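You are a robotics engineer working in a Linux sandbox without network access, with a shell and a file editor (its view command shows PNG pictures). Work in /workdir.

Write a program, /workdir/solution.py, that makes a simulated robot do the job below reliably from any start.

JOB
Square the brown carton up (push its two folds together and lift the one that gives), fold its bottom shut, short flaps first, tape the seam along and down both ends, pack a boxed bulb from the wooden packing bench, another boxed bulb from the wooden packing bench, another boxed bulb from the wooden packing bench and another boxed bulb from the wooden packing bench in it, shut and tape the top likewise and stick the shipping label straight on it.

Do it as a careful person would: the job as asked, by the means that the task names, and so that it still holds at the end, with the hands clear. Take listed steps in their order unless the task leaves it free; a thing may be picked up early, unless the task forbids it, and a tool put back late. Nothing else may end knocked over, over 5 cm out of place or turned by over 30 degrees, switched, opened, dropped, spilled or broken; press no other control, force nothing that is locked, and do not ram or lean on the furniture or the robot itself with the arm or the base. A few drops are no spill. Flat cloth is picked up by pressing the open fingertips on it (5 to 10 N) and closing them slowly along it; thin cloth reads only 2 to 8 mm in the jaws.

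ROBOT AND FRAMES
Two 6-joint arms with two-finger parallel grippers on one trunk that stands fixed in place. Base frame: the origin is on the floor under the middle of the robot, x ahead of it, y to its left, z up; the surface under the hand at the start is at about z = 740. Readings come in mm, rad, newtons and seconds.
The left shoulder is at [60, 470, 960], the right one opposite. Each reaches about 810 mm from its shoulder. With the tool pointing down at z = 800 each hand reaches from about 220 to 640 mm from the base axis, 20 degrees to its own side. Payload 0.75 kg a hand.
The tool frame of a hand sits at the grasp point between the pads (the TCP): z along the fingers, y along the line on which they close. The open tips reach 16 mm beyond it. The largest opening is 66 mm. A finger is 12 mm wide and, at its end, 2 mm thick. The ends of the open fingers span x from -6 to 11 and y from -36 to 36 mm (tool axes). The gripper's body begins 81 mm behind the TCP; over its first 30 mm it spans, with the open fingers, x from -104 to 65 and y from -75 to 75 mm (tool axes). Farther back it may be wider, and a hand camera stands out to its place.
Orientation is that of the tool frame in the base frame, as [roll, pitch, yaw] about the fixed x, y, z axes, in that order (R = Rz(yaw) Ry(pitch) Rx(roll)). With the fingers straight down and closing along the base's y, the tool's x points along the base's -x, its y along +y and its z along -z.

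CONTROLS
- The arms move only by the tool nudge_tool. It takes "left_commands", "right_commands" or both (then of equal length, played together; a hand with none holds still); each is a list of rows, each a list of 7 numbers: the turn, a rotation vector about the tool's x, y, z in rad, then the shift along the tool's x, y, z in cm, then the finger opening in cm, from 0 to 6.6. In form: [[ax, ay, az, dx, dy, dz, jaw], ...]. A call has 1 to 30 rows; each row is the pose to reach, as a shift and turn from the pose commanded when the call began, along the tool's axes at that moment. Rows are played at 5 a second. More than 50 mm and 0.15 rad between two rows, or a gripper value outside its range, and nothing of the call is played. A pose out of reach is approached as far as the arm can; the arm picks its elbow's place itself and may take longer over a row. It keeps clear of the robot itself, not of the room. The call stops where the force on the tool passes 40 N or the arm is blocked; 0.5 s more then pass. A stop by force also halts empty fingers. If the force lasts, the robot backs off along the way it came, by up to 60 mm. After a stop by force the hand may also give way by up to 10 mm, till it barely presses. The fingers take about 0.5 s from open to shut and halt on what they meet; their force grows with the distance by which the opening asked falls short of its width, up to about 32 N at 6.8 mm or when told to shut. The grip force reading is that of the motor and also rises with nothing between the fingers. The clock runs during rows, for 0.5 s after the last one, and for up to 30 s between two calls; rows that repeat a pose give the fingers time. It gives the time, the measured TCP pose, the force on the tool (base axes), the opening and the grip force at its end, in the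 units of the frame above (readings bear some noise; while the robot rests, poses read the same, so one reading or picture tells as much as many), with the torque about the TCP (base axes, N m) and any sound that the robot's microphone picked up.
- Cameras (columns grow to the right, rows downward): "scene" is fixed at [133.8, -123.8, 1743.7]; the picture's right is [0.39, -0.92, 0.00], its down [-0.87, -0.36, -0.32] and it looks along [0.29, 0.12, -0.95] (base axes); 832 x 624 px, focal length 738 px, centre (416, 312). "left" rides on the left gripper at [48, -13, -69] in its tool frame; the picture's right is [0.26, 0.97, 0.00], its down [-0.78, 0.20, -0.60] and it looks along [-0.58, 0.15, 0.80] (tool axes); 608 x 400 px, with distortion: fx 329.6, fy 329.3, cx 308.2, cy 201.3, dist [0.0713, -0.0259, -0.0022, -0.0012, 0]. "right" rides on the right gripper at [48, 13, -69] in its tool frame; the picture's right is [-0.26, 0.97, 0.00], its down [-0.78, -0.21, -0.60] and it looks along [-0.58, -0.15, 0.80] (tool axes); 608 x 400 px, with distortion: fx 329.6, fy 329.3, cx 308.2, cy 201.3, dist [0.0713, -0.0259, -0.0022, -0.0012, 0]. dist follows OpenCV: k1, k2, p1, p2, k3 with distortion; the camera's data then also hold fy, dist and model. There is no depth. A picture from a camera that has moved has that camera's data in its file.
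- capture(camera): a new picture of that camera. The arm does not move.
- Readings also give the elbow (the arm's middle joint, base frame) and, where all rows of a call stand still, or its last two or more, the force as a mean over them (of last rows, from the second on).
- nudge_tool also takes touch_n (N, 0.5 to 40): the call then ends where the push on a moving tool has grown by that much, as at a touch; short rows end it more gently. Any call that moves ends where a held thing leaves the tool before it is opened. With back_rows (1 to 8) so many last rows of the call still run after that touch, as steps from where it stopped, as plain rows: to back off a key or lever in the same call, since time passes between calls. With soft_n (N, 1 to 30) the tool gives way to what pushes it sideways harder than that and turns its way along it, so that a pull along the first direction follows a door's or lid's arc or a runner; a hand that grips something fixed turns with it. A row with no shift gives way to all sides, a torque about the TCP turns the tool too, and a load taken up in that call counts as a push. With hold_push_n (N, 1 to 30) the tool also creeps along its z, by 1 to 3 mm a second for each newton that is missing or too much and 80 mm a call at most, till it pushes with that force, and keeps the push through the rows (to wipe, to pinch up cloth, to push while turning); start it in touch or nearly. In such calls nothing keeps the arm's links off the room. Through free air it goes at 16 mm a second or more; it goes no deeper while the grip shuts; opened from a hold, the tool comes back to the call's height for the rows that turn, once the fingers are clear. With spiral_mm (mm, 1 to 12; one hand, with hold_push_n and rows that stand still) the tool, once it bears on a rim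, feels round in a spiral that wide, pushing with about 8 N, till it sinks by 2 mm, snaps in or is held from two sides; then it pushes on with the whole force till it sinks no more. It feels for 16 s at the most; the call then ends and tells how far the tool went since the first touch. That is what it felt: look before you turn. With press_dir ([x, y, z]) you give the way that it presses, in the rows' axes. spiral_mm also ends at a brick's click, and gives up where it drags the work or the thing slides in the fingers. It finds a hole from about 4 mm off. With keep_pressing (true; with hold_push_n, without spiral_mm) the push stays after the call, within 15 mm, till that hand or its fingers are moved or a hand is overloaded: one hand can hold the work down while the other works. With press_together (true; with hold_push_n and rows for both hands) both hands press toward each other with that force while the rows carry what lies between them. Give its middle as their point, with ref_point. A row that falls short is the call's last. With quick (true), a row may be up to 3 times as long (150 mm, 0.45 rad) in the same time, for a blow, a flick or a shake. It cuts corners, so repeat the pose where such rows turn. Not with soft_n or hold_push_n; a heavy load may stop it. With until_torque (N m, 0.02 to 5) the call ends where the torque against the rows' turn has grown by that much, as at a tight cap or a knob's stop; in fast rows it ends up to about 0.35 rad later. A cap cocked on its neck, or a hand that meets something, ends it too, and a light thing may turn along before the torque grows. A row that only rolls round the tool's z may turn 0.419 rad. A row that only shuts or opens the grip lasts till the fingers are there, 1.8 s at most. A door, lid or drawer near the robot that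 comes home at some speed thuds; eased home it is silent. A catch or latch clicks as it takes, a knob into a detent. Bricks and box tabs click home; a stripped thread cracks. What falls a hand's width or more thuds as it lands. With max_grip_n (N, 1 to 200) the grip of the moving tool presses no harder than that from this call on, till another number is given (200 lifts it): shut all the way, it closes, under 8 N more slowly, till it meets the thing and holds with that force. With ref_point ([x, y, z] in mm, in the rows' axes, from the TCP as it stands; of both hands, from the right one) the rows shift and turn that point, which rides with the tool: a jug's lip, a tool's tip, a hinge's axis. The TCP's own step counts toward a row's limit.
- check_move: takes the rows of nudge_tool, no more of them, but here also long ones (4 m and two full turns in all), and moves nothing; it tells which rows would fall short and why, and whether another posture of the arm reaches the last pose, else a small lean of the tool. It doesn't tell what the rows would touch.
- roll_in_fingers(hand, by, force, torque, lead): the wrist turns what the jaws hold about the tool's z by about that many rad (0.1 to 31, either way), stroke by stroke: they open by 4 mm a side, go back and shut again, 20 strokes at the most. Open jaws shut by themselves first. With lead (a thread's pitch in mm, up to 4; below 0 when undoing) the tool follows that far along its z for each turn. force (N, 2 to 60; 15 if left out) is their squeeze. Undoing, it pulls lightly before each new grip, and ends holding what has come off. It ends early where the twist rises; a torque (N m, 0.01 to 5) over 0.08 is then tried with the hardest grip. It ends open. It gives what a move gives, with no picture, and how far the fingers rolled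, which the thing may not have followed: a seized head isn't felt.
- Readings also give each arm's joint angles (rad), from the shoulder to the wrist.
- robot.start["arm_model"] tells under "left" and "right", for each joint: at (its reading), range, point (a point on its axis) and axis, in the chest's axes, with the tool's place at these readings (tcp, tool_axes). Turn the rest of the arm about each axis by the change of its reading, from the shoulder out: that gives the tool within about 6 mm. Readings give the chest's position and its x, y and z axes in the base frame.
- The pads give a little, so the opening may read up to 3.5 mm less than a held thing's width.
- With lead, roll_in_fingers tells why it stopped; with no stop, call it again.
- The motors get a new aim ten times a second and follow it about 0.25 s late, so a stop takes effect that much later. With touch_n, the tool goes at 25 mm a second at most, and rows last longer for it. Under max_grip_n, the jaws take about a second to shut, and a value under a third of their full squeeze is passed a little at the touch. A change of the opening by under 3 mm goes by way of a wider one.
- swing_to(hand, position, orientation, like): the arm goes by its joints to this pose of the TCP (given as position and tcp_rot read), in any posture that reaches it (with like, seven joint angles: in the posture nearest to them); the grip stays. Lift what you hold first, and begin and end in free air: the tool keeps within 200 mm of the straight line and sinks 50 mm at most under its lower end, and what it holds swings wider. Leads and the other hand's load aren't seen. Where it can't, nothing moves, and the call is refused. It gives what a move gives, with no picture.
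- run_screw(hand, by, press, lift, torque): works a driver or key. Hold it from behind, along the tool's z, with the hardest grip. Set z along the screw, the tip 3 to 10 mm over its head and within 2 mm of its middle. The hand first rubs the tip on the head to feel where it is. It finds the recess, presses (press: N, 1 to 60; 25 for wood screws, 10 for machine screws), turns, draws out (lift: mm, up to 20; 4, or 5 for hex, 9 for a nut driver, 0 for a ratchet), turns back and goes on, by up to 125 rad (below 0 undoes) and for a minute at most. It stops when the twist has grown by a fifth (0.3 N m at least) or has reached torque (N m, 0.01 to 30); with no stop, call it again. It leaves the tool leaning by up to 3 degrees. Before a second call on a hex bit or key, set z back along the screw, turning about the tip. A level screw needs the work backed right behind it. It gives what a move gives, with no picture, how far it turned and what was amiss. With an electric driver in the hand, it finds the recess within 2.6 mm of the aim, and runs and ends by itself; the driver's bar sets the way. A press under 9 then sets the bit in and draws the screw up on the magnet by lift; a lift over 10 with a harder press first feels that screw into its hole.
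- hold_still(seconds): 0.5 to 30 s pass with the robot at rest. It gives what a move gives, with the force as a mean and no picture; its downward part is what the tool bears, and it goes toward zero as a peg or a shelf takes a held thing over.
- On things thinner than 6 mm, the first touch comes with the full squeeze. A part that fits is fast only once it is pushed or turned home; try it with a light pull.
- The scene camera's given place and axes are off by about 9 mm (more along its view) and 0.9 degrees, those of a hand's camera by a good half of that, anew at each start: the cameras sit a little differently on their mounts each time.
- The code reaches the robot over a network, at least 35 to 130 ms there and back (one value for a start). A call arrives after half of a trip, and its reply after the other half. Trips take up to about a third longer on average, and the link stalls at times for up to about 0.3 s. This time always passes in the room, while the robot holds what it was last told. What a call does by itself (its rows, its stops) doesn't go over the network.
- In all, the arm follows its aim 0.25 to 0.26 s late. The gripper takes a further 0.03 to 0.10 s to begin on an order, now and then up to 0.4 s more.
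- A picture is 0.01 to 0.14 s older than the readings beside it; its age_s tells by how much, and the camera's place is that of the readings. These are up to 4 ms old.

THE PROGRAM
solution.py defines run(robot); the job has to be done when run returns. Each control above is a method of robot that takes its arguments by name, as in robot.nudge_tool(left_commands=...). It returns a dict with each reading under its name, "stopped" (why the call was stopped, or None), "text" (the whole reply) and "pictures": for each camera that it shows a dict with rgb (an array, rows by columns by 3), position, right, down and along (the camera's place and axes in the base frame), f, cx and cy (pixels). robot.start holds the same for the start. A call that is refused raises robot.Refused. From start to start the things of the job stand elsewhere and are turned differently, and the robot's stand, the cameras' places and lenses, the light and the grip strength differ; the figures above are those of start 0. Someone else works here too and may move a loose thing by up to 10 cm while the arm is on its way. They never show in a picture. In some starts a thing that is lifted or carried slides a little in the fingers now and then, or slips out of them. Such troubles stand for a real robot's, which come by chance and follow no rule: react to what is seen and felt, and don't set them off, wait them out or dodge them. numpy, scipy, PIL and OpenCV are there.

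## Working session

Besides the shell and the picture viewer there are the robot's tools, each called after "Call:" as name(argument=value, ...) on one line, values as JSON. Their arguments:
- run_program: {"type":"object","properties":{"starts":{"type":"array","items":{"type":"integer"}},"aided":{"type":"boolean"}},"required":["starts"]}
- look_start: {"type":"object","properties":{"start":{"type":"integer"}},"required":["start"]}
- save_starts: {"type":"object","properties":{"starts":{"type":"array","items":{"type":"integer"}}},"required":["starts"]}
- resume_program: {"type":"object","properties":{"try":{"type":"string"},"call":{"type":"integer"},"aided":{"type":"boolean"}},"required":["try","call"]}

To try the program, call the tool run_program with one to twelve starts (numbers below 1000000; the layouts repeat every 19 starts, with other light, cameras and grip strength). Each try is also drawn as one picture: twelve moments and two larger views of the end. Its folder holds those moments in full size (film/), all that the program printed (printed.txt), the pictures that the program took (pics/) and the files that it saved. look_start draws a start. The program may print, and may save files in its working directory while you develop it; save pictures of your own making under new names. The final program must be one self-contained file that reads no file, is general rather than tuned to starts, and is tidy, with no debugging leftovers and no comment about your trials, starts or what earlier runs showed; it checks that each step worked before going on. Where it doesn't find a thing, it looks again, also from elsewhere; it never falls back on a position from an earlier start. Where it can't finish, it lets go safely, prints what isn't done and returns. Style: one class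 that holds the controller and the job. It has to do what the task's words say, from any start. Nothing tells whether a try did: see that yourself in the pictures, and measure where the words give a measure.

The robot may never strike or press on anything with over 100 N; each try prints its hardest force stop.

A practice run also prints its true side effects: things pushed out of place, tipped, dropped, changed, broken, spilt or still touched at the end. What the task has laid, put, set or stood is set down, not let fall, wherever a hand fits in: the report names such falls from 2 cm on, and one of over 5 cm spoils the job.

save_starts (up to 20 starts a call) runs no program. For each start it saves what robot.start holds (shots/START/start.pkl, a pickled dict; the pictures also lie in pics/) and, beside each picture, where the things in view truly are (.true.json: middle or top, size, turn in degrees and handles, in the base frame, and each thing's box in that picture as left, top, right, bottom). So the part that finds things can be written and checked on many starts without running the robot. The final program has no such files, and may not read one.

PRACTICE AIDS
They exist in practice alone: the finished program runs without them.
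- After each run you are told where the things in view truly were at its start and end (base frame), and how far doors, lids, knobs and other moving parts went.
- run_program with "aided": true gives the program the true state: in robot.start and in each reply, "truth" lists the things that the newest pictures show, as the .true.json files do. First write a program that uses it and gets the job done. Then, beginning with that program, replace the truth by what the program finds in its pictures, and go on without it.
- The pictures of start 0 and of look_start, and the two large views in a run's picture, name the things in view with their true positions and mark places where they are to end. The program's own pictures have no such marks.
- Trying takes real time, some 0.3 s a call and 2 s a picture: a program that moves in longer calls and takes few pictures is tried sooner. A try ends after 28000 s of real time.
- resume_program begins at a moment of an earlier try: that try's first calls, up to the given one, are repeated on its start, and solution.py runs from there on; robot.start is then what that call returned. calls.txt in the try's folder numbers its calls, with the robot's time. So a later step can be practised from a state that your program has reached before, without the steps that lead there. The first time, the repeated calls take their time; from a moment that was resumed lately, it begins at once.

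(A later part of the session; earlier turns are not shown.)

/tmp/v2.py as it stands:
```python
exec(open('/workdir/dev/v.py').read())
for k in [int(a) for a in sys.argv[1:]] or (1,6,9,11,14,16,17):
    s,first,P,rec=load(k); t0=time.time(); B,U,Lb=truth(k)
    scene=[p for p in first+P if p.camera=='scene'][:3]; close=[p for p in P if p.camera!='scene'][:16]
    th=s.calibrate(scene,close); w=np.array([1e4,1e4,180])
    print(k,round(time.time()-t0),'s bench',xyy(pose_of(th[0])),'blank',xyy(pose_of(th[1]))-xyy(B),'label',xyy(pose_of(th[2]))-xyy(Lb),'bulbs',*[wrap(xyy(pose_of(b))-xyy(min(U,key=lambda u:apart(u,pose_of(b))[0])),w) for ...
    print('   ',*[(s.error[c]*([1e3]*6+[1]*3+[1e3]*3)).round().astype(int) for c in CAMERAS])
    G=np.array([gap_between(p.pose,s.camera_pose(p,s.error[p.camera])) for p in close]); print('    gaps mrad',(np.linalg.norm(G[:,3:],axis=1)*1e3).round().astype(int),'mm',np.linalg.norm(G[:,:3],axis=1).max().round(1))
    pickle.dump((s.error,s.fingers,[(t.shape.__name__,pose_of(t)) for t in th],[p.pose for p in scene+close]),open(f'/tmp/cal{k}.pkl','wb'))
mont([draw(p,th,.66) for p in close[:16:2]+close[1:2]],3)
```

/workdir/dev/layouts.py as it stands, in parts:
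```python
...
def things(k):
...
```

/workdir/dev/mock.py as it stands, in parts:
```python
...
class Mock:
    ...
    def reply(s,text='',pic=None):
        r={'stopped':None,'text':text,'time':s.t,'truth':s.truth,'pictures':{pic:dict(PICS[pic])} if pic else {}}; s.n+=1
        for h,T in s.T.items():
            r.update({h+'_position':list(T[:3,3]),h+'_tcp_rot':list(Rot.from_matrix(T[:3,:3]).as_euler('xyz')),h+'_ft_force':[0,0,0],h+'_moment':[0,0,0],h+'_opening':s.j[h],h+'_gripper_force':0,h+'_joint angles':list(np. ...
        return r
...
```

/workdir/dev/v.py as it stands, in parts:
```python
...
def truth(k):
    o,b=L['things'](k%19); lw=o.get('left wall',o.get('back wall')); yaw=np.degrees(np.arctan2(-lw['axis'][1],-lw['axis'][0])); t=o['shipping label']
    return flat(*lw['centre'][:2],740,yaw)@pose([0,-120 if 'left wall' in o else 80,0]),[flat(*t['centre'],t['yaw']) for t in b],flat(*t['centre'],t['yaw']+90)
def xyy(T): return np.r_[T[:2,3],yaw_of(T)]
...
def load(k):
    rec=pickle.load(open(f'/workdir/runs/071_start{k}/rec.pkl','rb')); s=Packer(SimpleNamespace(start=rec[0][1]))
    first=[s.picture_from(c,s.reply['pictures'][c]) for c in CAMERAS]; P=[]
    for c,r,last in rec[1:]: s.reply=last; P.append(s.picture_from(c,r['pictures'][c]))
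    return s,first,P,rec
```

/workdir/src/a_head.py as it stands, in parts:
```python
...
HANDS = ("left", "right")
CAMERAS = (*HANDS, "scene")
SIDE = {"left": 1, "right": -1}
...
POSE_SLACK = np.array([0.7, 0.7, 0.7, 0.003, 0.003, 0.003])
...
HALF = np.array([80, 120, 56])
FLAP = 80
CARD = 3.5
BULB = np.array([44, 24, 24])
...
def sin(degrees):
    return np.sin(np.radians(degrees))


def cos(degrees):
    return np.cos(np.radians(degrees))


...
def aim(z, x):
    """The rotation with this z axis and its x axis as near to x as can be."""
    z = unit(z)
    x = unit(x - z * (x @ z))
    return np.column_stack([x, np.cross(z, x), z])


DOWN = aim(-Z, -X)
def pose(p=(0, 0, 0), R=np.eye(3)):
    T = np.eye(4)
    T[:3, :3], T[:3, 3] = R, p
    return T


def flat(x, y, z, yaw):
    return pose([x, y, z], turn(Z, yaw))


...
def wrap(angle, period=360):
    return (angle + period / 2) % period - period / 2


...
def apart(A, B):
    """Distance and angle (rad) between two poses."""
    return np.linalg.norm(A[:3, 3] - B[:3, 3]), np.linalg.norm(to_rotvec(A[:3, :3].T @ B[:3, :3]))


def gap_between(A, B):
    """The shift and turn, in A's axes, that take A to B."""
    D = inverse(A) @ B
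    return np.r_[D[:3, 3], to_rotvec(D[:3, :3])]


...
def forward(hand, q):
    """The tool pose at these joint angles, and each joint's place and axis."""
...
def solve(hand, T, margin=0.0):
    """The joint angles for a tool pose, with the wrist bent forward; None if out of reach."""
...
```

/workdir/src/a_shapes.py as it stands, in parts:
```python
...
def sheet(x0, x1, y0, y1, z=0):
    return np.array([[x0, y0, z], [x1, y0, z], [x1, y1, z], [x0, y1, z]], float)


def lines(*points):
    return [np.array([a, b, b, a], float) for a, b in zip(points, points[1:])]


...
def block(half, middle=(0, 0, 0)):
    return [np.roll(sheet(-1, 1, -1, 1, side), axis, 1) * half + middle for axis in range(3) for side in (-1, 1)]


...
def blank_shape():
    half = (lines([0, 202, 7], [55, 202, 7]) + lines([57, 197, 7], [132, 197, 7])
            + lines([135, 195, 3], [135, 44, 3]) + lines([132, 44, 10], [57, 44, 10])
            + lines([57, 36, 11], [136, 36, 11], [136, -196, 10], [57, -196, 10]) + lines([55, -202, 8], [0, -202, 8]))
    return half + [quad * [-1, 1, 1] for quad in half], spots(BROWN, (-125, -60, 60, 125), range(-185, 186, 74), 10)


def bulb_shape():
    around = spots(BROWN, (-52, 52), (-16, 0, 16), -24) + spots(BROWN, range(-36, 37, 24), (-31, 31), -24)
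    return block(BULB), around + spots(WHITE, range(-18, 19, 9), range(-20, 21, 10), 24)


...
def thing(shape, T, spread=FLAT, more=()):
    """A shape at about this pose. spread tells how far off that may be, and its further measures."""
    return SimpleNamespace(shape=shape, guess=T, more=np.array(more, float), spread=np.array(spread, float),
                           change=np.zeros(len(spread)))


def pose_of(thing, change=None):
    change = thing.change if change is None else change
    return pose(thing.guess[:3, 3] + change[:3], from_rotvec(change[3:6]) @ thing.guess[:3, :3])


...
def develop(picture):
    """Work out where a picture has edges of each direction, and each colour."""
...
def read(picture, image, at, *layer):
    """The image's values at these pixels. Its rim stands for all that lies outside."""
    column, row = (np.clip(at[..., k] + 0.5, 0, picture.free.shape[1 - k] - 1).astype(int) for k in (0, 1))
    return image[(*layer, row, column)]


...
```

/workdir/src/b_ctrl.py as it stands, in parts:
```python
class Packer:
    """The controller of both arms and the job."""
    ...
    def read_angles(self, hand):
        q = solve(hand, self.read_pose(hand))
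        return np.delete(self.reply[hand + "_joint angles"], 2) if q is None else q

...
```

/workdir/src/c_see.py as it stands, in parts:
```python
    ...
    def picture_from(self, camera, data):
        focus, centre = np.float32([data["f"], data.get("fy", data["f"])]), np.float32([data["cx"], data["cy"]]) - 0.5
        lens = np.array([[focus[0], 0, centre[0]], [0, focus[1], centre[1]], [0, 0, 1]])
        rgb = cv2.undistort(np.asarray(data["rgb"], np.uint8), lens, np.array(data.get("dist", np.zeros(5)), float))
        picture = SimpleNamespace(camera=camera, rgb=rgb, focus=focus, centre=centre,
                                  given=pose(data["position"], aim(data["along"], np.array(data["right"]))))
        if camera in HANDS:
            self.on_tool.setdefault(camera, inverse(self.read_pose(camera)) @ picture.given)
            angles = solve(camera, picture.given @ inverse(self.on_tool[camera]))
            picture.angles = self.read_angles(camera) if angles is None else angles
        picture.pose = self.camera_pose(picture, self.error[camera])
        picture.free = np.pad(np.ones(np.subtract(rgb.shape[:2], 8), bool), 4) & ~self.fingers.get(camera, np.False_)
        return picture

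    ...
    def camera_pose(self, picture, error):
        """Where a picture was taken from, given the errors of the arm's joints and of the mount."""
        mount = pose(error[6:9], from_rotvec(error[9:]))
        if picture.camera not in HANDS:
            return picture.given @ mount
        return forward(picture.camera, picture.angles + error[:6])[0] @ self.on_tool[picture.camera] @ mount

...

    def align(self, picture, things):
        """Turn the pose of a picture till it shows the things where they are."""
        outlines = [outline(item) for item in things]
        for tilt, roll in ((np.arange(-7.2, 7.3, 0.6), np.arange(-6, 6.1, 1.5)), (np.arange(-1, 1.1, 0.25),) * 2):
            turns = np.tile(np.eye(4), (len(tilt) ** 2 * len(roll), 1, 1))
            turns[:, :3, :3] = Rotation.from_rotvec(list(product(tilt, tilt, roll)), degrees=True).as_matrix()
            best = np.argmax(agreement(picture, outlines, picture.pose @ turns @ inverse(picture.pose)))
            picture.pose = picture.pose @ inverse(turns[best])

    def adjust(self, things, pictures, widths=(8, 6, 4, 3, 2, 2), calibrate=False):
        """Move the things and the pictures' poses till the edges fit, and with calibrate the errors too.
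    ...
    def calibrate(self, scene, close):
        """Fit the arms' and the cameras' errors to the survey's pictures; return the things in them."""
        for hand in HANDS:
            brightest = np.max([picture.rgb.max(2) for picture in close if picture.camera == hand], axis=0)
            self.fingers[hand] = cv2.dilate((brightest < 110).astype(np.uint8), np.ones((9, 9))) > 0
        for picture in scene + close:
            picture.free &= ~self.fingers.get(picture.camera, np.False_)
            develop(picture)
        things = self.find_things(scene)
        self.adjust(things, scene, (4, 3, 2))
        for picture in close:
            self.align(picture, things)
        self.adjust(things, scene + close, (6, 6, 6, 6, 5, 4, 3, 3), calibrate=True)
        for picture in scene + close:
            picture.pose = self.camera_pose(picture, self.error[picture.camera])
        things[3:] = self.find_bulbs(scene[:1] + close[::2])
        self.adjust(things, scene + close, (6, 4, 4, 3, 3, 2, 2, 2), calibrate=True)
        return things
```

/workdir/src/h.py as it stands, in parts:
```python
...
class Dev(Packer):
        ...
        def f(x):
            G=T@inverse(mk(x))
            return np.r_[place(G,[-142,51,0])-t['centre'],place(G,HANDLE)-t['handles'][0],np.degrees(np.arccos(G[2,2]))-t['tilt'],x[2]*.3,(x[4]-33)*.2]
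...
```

View /tmp/m.png

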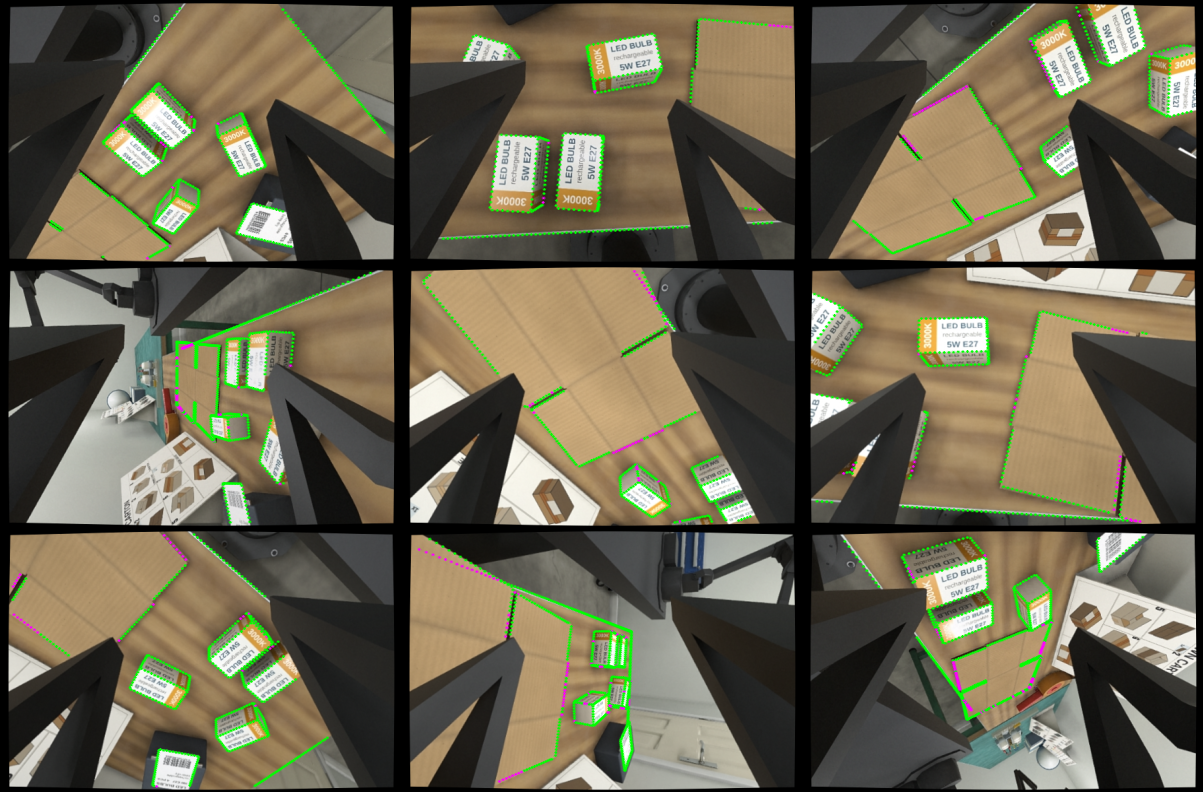

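```bash
cd /workdir/src; python3 - <<'E'
c=open('c_see.py').read()
c=c.replace('''        rgb = cv2.undistort(np.asarray(data["rgb"], np.uint8), lens, np.array(data.get("dist", np.zeros(5)), float))
''','''        rgb, whole = (cv2.undistort(np.asarray(image, np.uint8), lens, np.array(data.get("dist", np.zeros(5)), float))
                      for image in (data["rgb"], np.ones(np.shape(data["rgb"])[:2])))
''').replace('''np.pad(np.ones(np.subtract(rgb.shape[:2], 8), bool), 4) & ~self''','''(cv2.erode(whole, np.ones((9, 9)), borderValue=0) > 0) & ~self''')
open('c_see.py','w').write(c)
E
cat > /tmp/v3.py <<'E'
exec(open('/workdir/dev/v.py').read())
def bl(*d):
    half=(lines([0,202+d[0],7+d[1]],[55,202+d[0],7+d[1]])+lines([57,197+d[2],7+d[3]],[132,197+d[2],7+d[3]])+lines([135+d[4],195,3+d[5]],[135+d[4],44,3+d[5]])+lines([132,44+d[6],10+d[7]],[57,44+d[6],10+d[7]])
      +lines([57,36+d[8],11+d[9]],[136,36+d[8],11+d[9]])+lines([136+d[10],36,11+d[11]],[136+d[10],-196,10+d[11]])+lines([136,-196+d[12],10+d[13]],[57,-196+d[12],10+d[13]])+lines([55,-202+d[14],8+d[15]],[0,-202+d[14],8+d[15]]))
    return half+[q*[-1,1,1] for q in half],[]
def bu(*d): return block(BULB+[d[0],d[1],d[2]/2],(0,0,d[2]/2)),[]
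for k in (1,6,9,11,14,16,17):
    s,first,P,rec=load(k); B,U,Lb=truth(k); err,fing,ths,poses=pickle.load(open(f'/tmp/cal{k}.pkl','rb'))
    scene=[p for p in first+P if p.camera=='scene'][:3]; close=[p for p in P if p.camera!='scene'][:16]
    est=np.array([T[:3,3] for n,T in ths[1:]]); tr=np.array([B[:3,3],Lb[:3,3]]+[min(U,key=lambda u:apart(u,T)[0])[:3,3] for n,T in ths[3:]])
    a,b=est-est.mean(0),tr-tr.mean(0); ang=np.degrees(np.arctan2((a[:,0]*b[:,1]-a[:,1]*b[:,0]).sum(),(a[:,:2]*b[:,:2]).sum())); G=flat(*tr.mean(0),ang)@pose(-est.mean(0))
    for p,T in zip(scene+close,poses): p.pose=G@T; p.free&=~fing.get(p.camera,np.False_); develop(p)
    s.error={c:e.copy() for c,e in err.items()}; tight=[.5,.5,0,0,0,.006]
    th=[thing(bench_shape,G@ths[0][1],[9,9,3,0,0,0]),thing(bl,B,tight+[3]*16,[0]*16),thing(label_shape,Lb,[.5,.5,1,0.01,0.01,.006])]+[thing(bu,u,tight+[1]*3,[0]*3) for u in U]
    s.adjust(th,scene+close,(5,4,4,3,3,3,2,2,2,2),True)
    print(k,np.array(rec[0][1]['chest position']),'blank',th[1].change[6:],'bulb',np.mean([t.change[6:] for t in th[3:]],0),'label z',th[2].change[2].round(1),'bench',pose_of(th[0])[:3,3],'fit',np.array([t.fit*100 for t in th]).round())
    o=[]
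    for h in HANDS:
        for p,R in (([420,100,780],DOWN),([380,130,900],aim([0,-1,-.5],Z)),([400,-200,760],DOWN)):
            T=pose(np.array(p)*[1,SIDE[h],1]+[0,-100*(h=='right'),0],aim(R[:,2]*[1,SIDE[h],1],R[:,0])); q=solve(h,T)
            if q is not None: o.append((G@forward(h,q+err[h][:6])[0]-forward(h,q+s.error[h][:6])[0])[:3,3])
    print('    tcp err',*o); print('   ',*[(s.error[c]*([1e3]*6+[1]*3+[1e3]*3)).round().astype(int) for c in CAMERAS])
E
python3 /tmp/v3.py
```

```text
1 [  0.   -0.1 960. ] blank [-2.5 -2.  -0.3 -0.4 -1.7  6.1 -2.   1.   0.3  1.2  1.   0.8 -1.9  2.1 -0.1  2.3] bulb [-0.2  0.  -0.9] label z 0.5 bench [254.6 341.5 739.2] fit [ 98.  95. 100.  96.  93.  95.  92.]
    tcp err [ 2.2 -1.7  0.4] [ 1.8 -1.5 -0.1] [0.9 0.2 0.3] [1.1 0.1 0.4]
    [ 13   7 -17 -49  32 -27   0   3   3   6  -4   1] [ 19   5  -6 -58   7  52  -3  -2   5   2  -4   6] [  0   0   0   0   0   0  -1  -2   6  -2  -3 -13]
6 [  0.1  -0.  959.9] blank [-1.6 -2.3  0.4 -0.5  1.4  1.1 -0.9  1.3  0.9  1.6  0.5  2.3 -1.8  2.2  0.4  2.5] bulb [-0.2  0.1 -1.1] label z 0.7 bench [257.5 344.  738.2] fit [74. 94. 95. 93. 93. 91. 92.]
    tcp err [ 1.9 -1.5  0.4] [ 1.4 -1.6 -0.3] [4.2 1.7 1.2] [4.5 2.  0.8]
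    [-14   2  -2  22  22  24   4   2   2  -1   0  -5] [-5  2 -9 -6 38  9  0 -3 -1  0 -1  1] [  0   0   0   0   0   0   5   1  11  15   2 -11]
9 [  0.1   0.  960. ] blank [-2.  -1.  -0.3  0.6 -2.3  6.8 -1.1  2.3  1.2  1.9  0.3  2.2 -1.4  1.6  0.5  1.6] bulb [-0.4 -0.  -0.5] label z -0.4 bench [254.7 389.4 739.1] fit [ 97.  97. 100.  96.  96.  97.  98.]
    tcp err [-1.  -0.1 -0.7] [-1.1 -0.6 -0.4] [-1.3 -1.  -0.2] [-1.  -1.6  0.2]
    [-23  -1   3  62  -5  16   2  -1 -15   0  -2  -5] [  3  -5   9  20 -35 -43  -2   3  -8   5   1  -5] [  0   0   0   0   0   0   1  -2 -12  -2   1   2]
11 [  0.1   0.1 960. ] blank [-1.5 -1.9  0.3 -0.4  0.5  2.2 -1.   1.5  1.2  1.2  1.   1.  -1.2  1.7  0.8  1.9] bulb [-0.2 -0.  -0.7] label z 0.4 bench [254.1 441.6 738.8] fit [ 79.  96. 100.  97.  94.  94.  92.]
    tcp err [ 0.3 -0.4 -0.2] [-0.1 -0.6 -0.4] [ 1.2  0.4 -0.4] [ 1.6  0.2 -0.3]
    [-11   0  -2  30   6  29  -1   0  -6   1  -2  -6] [  1   2  -3 -12  12  13  -2   2   5  -2   4   6] [ 0  0  0  0  0  0  0 -3 11  8  6  8]
14 [ -0.1  -0.1 960. ] blank [-1.6 -1.6  0.4 -0.1 -2.3  6.5 -0.8  2.   1.4  1.5  0.7  1.  -0.6  2.2  1.4  2.7] bulb [-0.4 -0.  -0.7] label z -0.6 bench [254.8 440.4 739. ] fit [ 97.  96. 100.  96.  92.  95.  93.]
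    tcp err [-1.6  0.1 -1.2] [-1.7 -0.7 -0.5] [ 0.7 -0.5 -0.7] [ 1.3 -0.9 -0.3]
    [ 10  -3   4 -10 -28 -49   5   1  -5   9  -4   3] [-17  -2   8  42 -15  58   1  -4   3   0 -14  -2] [  0   0   0   0   0   0   5  -3  -1  -2   1 -17]
16 [  0.    0.1 959.9] blank [-0.9 -1.7  1.2 -0.2 -2.5  6.4 -2.2 -1.1  2.6  1.9  0.5  0.9 -2.2  1.1 -4.3  0.4] bulb [-0.4  0.  -1. ] label z -0.9 bench [256.3 340.1 739.6] fit [94. 92. 99. 89. 88. 90. 86.]
    tcp err [ 2.8  1.1 -3.3] [ 3.2  1.4 -3.4] [-1.9 -0.5 -0.1] [-1.8 -0.6  0.3]
    [ 27   2  -5 -70  -4  29  -2  -4  -1   4   1  -3] [ 10   1   6 -15 -26  -5   4   3  -2  -2  -2  -4] [ 0  0  0  0  0  0  3 -8  2  9 -3 21]
17 [ -0.    0.  959.9] blank [-1.5 -1.8  0.4 -0.2 -2.2  6.  -0.6  1.9  1.5  1.5  0.9  0.9 -0.5  2.   1.5  2. ] bulb [-0.3 -0.1 -0.7] label z -0.4 bench [254.9 390.2 739.5] fit [ 86.  94. 100.  94.  96.  95.  90.]
    tcp err [-0.8 -0.3 -0.7] [-0.9 -0.8 -0.3] [ 0.3 -0.5  0. ] [ 0.6 -0.9  0.3]
    [ -5  -2   5  26 -16 -50   1   4   1   1   5  11] [ 21   6  -7 -52   0 -55   4  -1   6  -2  10  -2] [ 0  0  0  0  0  0  5 -1  8 -9 -2 -2]
```

```bash
cd /workdir/src; python3 - <<'E'
a=open('a_shapes.py').read()
i=a.index("    half = (lines([0, 202"); j=a.index("    return half +")
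a=a[:i]+'''    half = (lines([0, 200.5, 5], [55, 200.5, 5]) + lines([57, 197, 7], [132, 197, 7])
            + lines([132.5, 195, 9], [132.5, 43, 11], [57, 43, 11.5])
            + lines([57, 37, 12.5], [136.5, 37, 12.5], [136.5, -197, 12], [57, -197, 12])
            + lines([55, -201.5, 10], [0, -201.5, 10]))
'''+a[j:]
a=a.replace("return block(BULB), around","return block(BULB - 0.3), around")
open('a_shapes.py','w').write(a)
E
sed -i 's/things\[3:\] = self.find_bulbs(scene\[:1\] + close\[::2\])/&/; s/(6, 4, 4, 3, 3, 2, 2, 2), calibrate/(6, 5, 4, 4, 3, 3, 3, 3, 2, 2, 2, 2), calibrate/' c_see.py; python3 /tmp/v2.py 1 6 9 14 16 | grep -v gaps; python3 /tmp/v3.py | grep tcp
```

```text
1 17 s bench [249.4 340.3   0.3] blank [-2.9  1.   0.1] label [-5.   2.4  0.6] bulbs [-4.2  2.1  0.3] [-3.9  1.3  0.1] [-4.5  1.2  0.5] [-4.2  0.4  0.2] fit [ 98.  96. 100.  96.  92.  93.  96.]
    [ 16   1  -8 -47  31 -22   0   3   3   6  -6  -1] [ 25   5  -4 -57   8  53  -3  -2   5   1  -4   6] [  0   0   0   0   0   0  -3  -3   7  -5  -4 -18]
6 18 s bench [249.7 339.8  -0.2] blank [-8.5  0.2 -0.4] label [-7.3 -1.4 -0.5] bulbs [-6.1 -0.5 -0.6] [-7.3 -0.4  0.1] [-6.2 -1.1 -0.4] [-6.3 -0.7  0.3] fit [76. 95. 95. 93. 92. 91. 94.]
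    [-5 -3  6 23 21 27  4  2  3 -1 -1 -6] [ 2 -1 -1 -3 37 15  1 -3 -2  0  1  2] [ 0  0  0  0  0  0 -5  3  9 15  7 -6]
9 19 s bench [257.1 388.7   0.2] blank [4.4 0.6 0.2] label [ 2.1  0.5 -0. ] bulbs [3.1 0.9 0.2] [3.6 0.8 0.3] [ 3.3  1.  -0. ] [3.2 0.1 0.3] fit [ 96.  97. 100.  96.  96.  96.  98.]
    [-27   1  -1  61  -4  15   2  -1 -14   0  -2  -5] [  0  -1   2  19 -34 -47  -3   3  -7   5   0  -6] [  0   0   0   0   0   0  -1  -2 -10   0   1   0]
14 17 s bench [260.  439.3  -0.3] blank [ 2.  -1.  -0.2] label [ 2.8 -2.6 -0.3] bulbs [ 2.9 -2.  -0.1] [ 3.6 -0.9 -0. ] [ 4.  -1.9 -0. ] [ 4.2 -1.2 -0. ] fit [ 98.  96. 100.  91.  96.  95.  94.]
    [  9   2  -4 -12 -26 -53   5   1  -4   9  -3   4] [-21  -1   7  42 -15  58   1  -5   3   0 -13  -1] [  0   0   0   0   0   0   6  -5   0  -2   2 -13]
16 17 s bench [256.5 340.2   0.2] blank [4.3 2.5 0.4] label [1.2 2.8 0.4] bulbs [2.7 1.7 0.4] [3.3 1.7 0.3] [1.6 1.9 0.8] [1.9 1.  1. ] fit [95. 91. 94. 83. 84. 88. 85.]
    [ 21   2  -4 -70  -4  30  -3  -3   0   4   1  -3] [  9   6  -3 -17 -24 -10   4   3  -2  -2  -4  -5] [ 0  0  0  0  0  0  8 -9  7 10 -5 15]
    tcp err [ 2.2 -1.   0.7] [ 2.1 -0.7  0.2] [ 1.1  0.7 -0.2] [ 1.2  0.9 -0.1]
    tcp err [ 2.1 -1.3  0.2] [ 1.8 -1.3 -0.2] [ 4.1  1.7 -0.4] [ 4.6  2.  -0.3]
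    tcp err [-0.9  0.7  0.2] [-0.9  0.7  0.3] [-1.8 -0.7 -0.5] [-1.8 -1.  -0.1]
    tcp err [ 0.3 -0.4 -0.2] [-0.1 -0.6 -0.4] [ 1.2  0.4 -0.4] [ 1.6  0.2 -0.3]
    tcp err [-1.5  0.7 -0.3] [-1.5  0.3  0.1] [ 0.  -0.2 -0. ] [ 0.1 -0.4  0. ]
    tcp err [0.4 0.9 0.1] [0.2 0.7 0.1] [-1.6 -1.  -0.3] [-1.5 -1.3  0.1]
    tcp err [-0.8 -0.3 -0.7] [-0.9 -0.8 -0.3] [ 0.3 -0.5  0. ] [ 0.6 -0.9  0.3]
```

View /tmp/m.png

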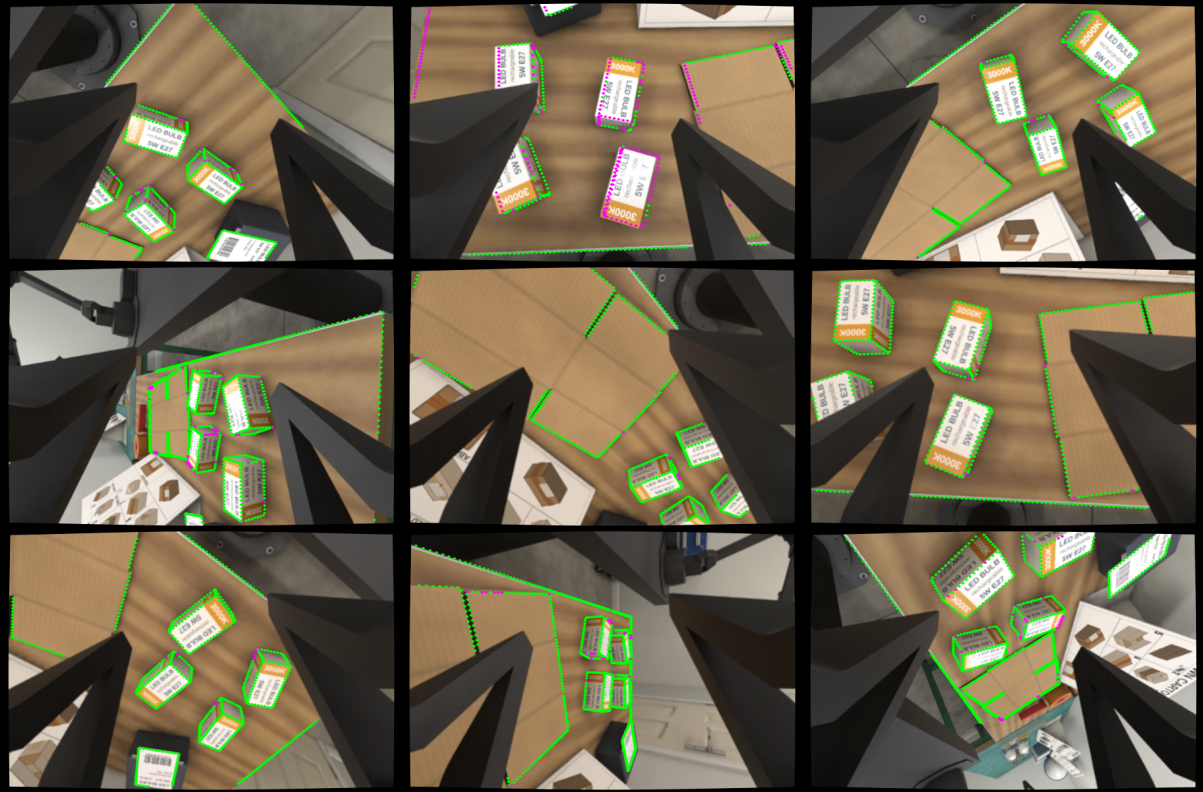

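```bash
cd /workdir/src; cat > /tmp/v4.py <<'E'
exec(open('/workdir/dev/v.py').read())
POSE_SLACK[:]=[2,2,2,.05,.05,.05]
for k in (16,6,1):
    s,first,P,rec=load(k); err,fing,ths,poses=pickle.load(open(f'/tmp/cal{k}.pkl','rb')); s.error=err
    close=[p for p in P if p.camera!='scene'][:16]; th=[thing(globals()[n],T,[0]*6) for n,T in ths]; R=[r for r in rec[1:] if r[0]!='scene']
    for p,r in zip(close,R):
        p.free&=~fing[p.camera]; develop(p); p.pose=M=s.camera_pose(p,err[p.camera]); s.align(p,th); s.adjust(th,[p],(4,3,2,2)); g=gap_between(M,p.pose); s.reply=r[2]
        ax=forward(p.camera,p.angles)[2]@M[:3,:3]
        if k==16 or np.linalg.norm(g[3:])>.007: print(k,p.camera,g[:3],g[3:]*1e3,'as q3,q4,q5',np.linalg.solve(ax[3:].T,g[3:])*1e3,'fit',round(sum(t.fit*t.count for t in th)/sum(t.count for t in th),2),'moved',((p.angles-s.read_angles(p.camera))*1e3).round(),r[1]['pictures'][p.camera]['age_s'])
E
python3 /tmp/v4.py
```

```text
16 left [-0.4  1.1 -0.2] [ 2.2 -2.7  0.6] as q3,q4,q5 [ 1.6  2.6 -1.8] fit 0.95 moved [ 1. -1.  2. -2. -0. -3.] 0.027
16 left [1.4 0.4 1.2] [ 2.6 -1.1 -1. ] as q3,q4,q5 [-4.6  1.8  4.1] fit 0.94 moved [-1. -1.  2. -0.  1. -1.] 0.023
16 left [ 3.1 -1.6 -0.7] [-7.4  0.8 -1.4] as q3,q4,q5 [ 8.5 -0.  -2.8] fit 0.96 moved [-2. -2.  3. -6.  1. -0.] 0.019
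16 left [ 1.2  0.5 -0. ] [ 1.3 -0.2 -1.4] as q3,q4,q5 [0.5 1.5 1.1] fit 0.96 moved [ 0. -5.  9.  2. -4.  0.] 0.025
16 left [-0.2  0.4  0.1] [ 2.4  0.  -0.3] as q3,q4,q5 [1.5 2.  0.9] fit 0.98 moved [ 1. -4.  7.  1. -4.  0.] 0.019
16 left [ 0.  -1.9  1. ] [-1.3  1.   0.2] as q3,q4,q5 [-1.4 -1.2  1.1] fit 0.96 moved [-0. -2. -1.  1. -0.  2.] 0.05
16 left [ 0.  -1.   0.6] [-3.4  3.9  1.1] as q3,q4,q5 [-1.2 -5.1  0.6] fit 0.91 moved [-0. -2. -0. -1.  5.  0.] 0.045
16 left [ 2.5 -0.6  1.6] [-0.3 -4.3  2.9] as q3,q4,q5 [-1.5 -0.8 -4.2] fit 0.94 moved [-1.  2. -2. -1. -2.  1.] 0.032
16 right [ 0.5  0.3 -0.7] [ 0.  -0.6  0.1] as q3,q4,q5 [-0.4 -0.1  0.4] fit 0.98 moved [ 0.  2. -2. -2.  0. -2.] 0.021
16 right [ 0.1  0.8 -0. ] [ 1.9 -1.6 -2.3] as q3,q4,q5 [-4.8 -2.3  3.3] fit 0.96 moved [ 1.  2.  0. -1. -5.  4.] 0.027
16 right [-0.4  0.3 -0.2] [ 0.6  3.2 -0.5] as q3,q4,q5 [-0.8  2.3 -1.9] fit 0.97 moved [-0.  4. -5. -4. -1. -0.] 0.046
16 right [0.7 0.2 0.1] [ 1.5 -3.1 -1.9] as q3,q4,q5 [-3.9  0.1  0.5] fit 0.99 moved [ 0.  3. -5.  0.  2.  0.] 0.019
16 right [ 0.3 -0.3  0.5] [-0.8 -0.4 -0.4] as q3,q4,q5 [-0.9 -0.4 -0.4] fit 0.98 moved [ 0.  2. -4. -2.  3.  1.] 0.024
16 right [-0.1 -0.8  0.4] [-4.4 -1.6 -1.1] as q3,q4,q5 [-3.2 -4.   1.9] fit 0.99 moved [ 2. -1.  1.  4. -5. -3.] 0.044
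16 right [ 0.5 -0.  -0.2] [-0.5  0.8  0.2] as q3,q4,q5 [ 1.   0.1 -0. ] fit 0.94 moved [ 1.  1. -1. -1. -1. -0.] 0.039
16 right [-0.4 -0.3 -0.2] [ 1.6 -0.1  1.9] as q3,q4,q5 [ 0.6 -1.8  1.2] fit 0.95 moved [ 2.  0.  1.  4. -1.  1.] 0.026
1 left [ 0.6 -1.4 -0.7] [-8.3  1.  -2.2] as q3,q4,q5 [ 9.5  0.5 -2.1] fit 0.95 moved [ 0. -1.  5. -2.  0.  1.] 0.03
```

```bash
cd /workdir/src; python3 - <<'E'
a=open('a_shapes.py').read()
a=a.replace('''def bulb_shape():''','''def carton_shape(shear, bottom, *top):
    """The walls and flaps. top tells how far the near, far, right and left flaps are folded in."""
    quads = []
    for (axis, side), folded in zip(product((0, 1), (-1, 1)), top):
        out, along = side * np.eye(3)[axis], np.eye(3)[1 - axis]
        middle, crease = out * (HALF[axis] + CARD / 2), HALF[2] - 4 * axis
        quads.append(middle + sheet(-1, 1, -1, 1) @ [along * (HALF[1 - axis] + 1), Z * crease, out])
        for up, angle in ((Z, folded), (-Z, bottom)):
            reach = FLAP * (up * cos(angle) - out * sin(angle))
            hinge = middle + up * (crease + CARD / 2 * sin(angle)) - out * CARD / 2 * sin(angle)
            quads.append(hinge + sheet(-1, 1, 0, 1) @ [along * (HALF[1 - axis] - 3), reach, out])
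    return np.array(quads) @ [[cos(shear), sin(shear), 0], Y, Z], []


def bulb_shape():''')
open('a_shapes.py','w').write(a)
c=open('c_see.py').read()
c=c.replace('''    def align(self, picture, things):
        """Turn the pose of a picture till it shows the things where they are."""''','''    def align(self, picture, things, far):
        """Turn the pose of a picture, by up to far, till it shows the things where they are."""''')
c=c.replace("((np.arange(-7.2, 7.3, 0.6), np.arange(-6, 6.1, 1.5)), (np.arange(-1, 1.1, 0.25),) * 2)","((np.arange(-far, far + 0.1, 0.5), np.arange(-far, far + 0.1, 1.5)), (np.arange(-0.8, 0.9, 0.2),) * 2)")
c=c.replace("self.align(picture, things)","self.align(picture, things, 7.5)")
c=c.replace('''            picture.pose = self.camera_pose(picture, self.error[picture.camera])
        things[3:]''','''            picture.pose = self.camera_pose(picture, self.error[picture.camera])
            self.align(picture, things, 1.5)
        things[3:]''')
open('c_see.py','w').write(c)
E
sed -i 's/POSE_SLACK = .*/POSE_SLACK = np.array([1, 1, 1, 0.0035, 0.0035, 0.0035])/' a_head.py
cat >> ../dev/v.py <<'E'
def filepic(s,f):
    d=json.load(open(f[:-4]+'.json')); d['rgb']=cv2.imread(f)[...,::-1].copy(); return s.picture_from(f[:-4].split('_')[-1],d)
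def robot_of(k):
    s=Packer(SimpleNamespace(start=pickle.load(open(f'/workdir/shots/{k}/start.pkl','rb'))))
    for c in CAMERAS: s.picture_from(c,s.reply['pictures'][c])
    if os.path.exists(f'/tmp/cal{k}.pkl'): s.error,s.fingers=pickle.load(open(f'/tmp/cal{k}.pkl','rb'))[:2]
    return s
E
cat > /tmp/v5.py <<'E'
exec(open('/workdir/dev/v.py').read())
for k in (10,0,3):
    if os.path.exists(f'/tmp/cal{k}.pkl'): os.remove(f'/tmp/cal{k}.pkl')
    s=robot_of(k); B,U,Lb=truth(k); P=[filepic(s,f) for f in sorted(glob.glob(f'/workdir/runs/050_start{k}/pics/*.png'))]
    scene=[p for p in P if p.camera=='scene']; close=[p for p in P[3:] if p.camera!='scene']; close=close[:8]+close[14:22]
    th=s.calibrate(scene,close); w=np.array([1e4,1e4,180])
    print(k,'bench',xyy(pose_of(th[0])),'blank',xyy(pose_of(th[1]))-xyy(B),'label',xyy(pose_of(th[2]))-xyy(Lb),'bulbs',*[wrap(xyy(pose_of(b))-xyy(min(U,key=lambda u:apart(u,pose_of(b))[0])),w) for b in th[3:]],'fit',np.array([t.fit*100 for t in th]).round())
    print('   ',*[(s.error[c]*([1e3]*6+[1]*3+[1e3]*3)).round().astype(int) for c in CAMERAS])
    pickle.dump((s.error,s.fingers),open(f'/tmp/cal{k}.pkl','wb'))
E
python3 /tmp/v5.py;  python3 /tmp/v2.py 16 6 | grep -v gaps; ls ../runs/066*/pics | head -8 | tr '\n' ' '; grep -h "^==\|   carton" ../runs/06[6-8]*/log.txt ../runs/070*/log.txt | cut -c1-90
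```

```text
10 bench [204.  491.8  -0.2] blank [-3.2  1.7 -0.2] label [-2.6  0.6 -0.2] bulbs [-2.2  1.  -0.5] [-1.6  1.  -0.1] [-1.8  1.8 -0.1] [-1.4  1.5 -0.1] fit [ 99.  99. 100.  97.  96.  98.  95.]
    [ 17   9  -1 -48   1 -18  -2   3   0   3  -7  -1] [-7 -1  2 20  8  2 -2  2  9 -8  2  3] [ 0  0  0  0  0  0 -4 -4 -3  7  1 14]
0 bench [203.1 391.1  -0. ] blank [-2.1  1.9  0. ] label [-2.9  1.4 -0. ] bulbs [-2.2  1.6  0.6] [-2.   1.3  0.1] [-1.7  1.3  0. ] [-1.8  1.6  0.1] fit [ 99.  96. 100.  95.  96.  97.  96.]
    [ 15   9  -3 -46   5 -24  -1  -2  -1  -3  -1   3] [  9   0  -1 -15   2  16   0  -4  -8  -2   0   2] [  0   0   0   0   0   0  -4   2 -13   8  -2   8]
3 bench [255.9 438.6  -0.3] blank [-2.  -2.8 -0.1] label [-0.6 -4.6 -0.3] bulbs [-0.9 -3.   0.2] [-0.7 -2.9 -0.1] [ 0.1 -3.2 -0. ] [ 0.7 -3.  -0.1] fit [99. 97. 99. 95. 97. 94. 97.]
    [ 22   6  -9 -36  -5  29  -5   2   4  -2   1  -2] [  31    1    0 -103   12   -1    0    2   13   -8    2    1] [  0   0   0   0   0   0   4   7   5 -14  -4  -9]
16 18 s bench [256.8 341.1   0.2] blank [4.1 3.3 0.4] label [1.1 3.5 0.4] bulbs [2.8 2.6 0.2] [3.3 2.5 0.2] [1.6 2.8 0.9] [2. 2. 1.] fit [ 96.  92. 100.  89.  93.  93.  91.]
    [ 22   2  -5 -70  -3  30  -2  -4   0   4   1  -3] [ 10   6  -4 -17 -24  -9   4   3  -1  -1  -3  -5] [ 0  0  0  0  0  0  8 -9  8 10 -5 15]
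6 17 s bench [250.9 340.4  -0.6] blank [-9.1 -0.4 -0.4] label [-8.  -2.4 -0.5] bulbs [-8.  -1.1  0.1] [-6.7 -1.1 -0.7] [-6.9 -1.5  0.3] [-6.7 -1.6 -0.5] fit [71. 95. 95. 92. 93. 94. 91.]
    [-4 -3  7 23 20 27  4  2  3 -1 -1 -6] [ 1 -2  0 -3 37 15  1 -3 -3  0  1  3] [ 0  0  0  0  0  0 -4  3  8 14  5 -6]
093_right.json 093_right.png 103_scene.json 103_scene.png 104_left.json 104_left.png 105_right.json 105_right.png == tip 147.2
   carton [387 14 876] 0.1 moved [ 8.5 -0.7  0.1] z 876.0 res 2.3 ['right', 'left']
== near1 171.6
   carton [391 13 876] -0.0 moved [ 4.7 -1.3 -0.2] z 876.0 res 2.2 ['right', 'left']
== far1 214.3
   carton [383 12 876] -0.7 moved [-8.7 -0.8 -0.7] z 876.0 res 1.8 ['right', 'left']
== press1 250.7
   carton [382 12 876] -1.1 moved [-0.7 -0.3 -0.4] z 876.0 res 2.1 ['left', 'right']
== shift1 285.5
   carton [363 -214 876] 46.0 moved [ 2.6  0.6 -0. ] z 876.0 res 1.7 ['left', 'right', 'ba
== tape1 301.4
== tape1 302.0
   carton [362 -216 876] 45.9 moved [-0.6 -1.5  0.1] z 876.0 res 2.2 ['left', 'right', 'ba
== back 495.2
   carton [370 13 876] -0.1 moved [-8.2 -1.7 -0.1] z 876.0 res 1.8 ['right', 'left']
== roll2 510.9
   carton [371 14 822] -0.9 moved [-7.  -0.7 -0.9] z 823.2 res 2.0 ['left', 'right']
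== roll3 539.3
   carton [370 15 798] -0.3 moved [-8.5 -0.5 -0.3] z 797.0 res 1.8 ['left', 'right']
== spread 569.3
   carton [369 10 798] -3.0 moved [-0.2 -5.  -2.7] z 797.0 res 2.0 ['right', 'left']
== pack0 585.7
   carton [369 10 798] -3.0 moved [-0. -0.  0.] z 797.0 res 2.0 ['left', 'right']
== pack1 624.6
   carton [369 10 798] -3.0 moved [-0. -0.  0.] z 797.0 res 2.0 ['left', 'right']
== pack2 664.1
   carton [369 10 798] -3.0 moved [-0. -0. -0.] z 797.0 res 2.0 ['left', 'right']
== pack3 701.1
   carton [369 10 798] -3.0 moved [-0. -0.  0.] z 797.0 res 2.0 ['left', 'right']
== near2 738.7
   carton [372 9 798] -3.2 moved [ 2.8 -1.  -0.1] z 797.0 res 2.0 ['right', 'left', 'back'
== far2 777.3
   carton [368 9 798] -3.0 moved [-3.7  0.9  0.2] z 797.0 res 2.1 ['left', 'right', 'back'
== press2 811.2
   carton [368 9 798] -3.0 moved [-0. -0.  0.] z 797.0 res 2.1 ['right', 'left', 'back']
== shift2 844.4
   carton [362 -212 798] 46.0 moved [2.4 3.4 0. ] z 797.0 res 1.9 ['left', 'back', 'right'
== tape2 860.8
== tape2 861.2
   carton [362 -212 798] 46.0 moved [-0.  0. -0.] z 797.0 res 1.9 ['left', 'back', 'right'
== label 1019.4
   carton [362 -210 798] 46.0 moved [-0.8  1.2 -0. ] z 797.0 res 2.0 ['left', 'back', 'rig
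```

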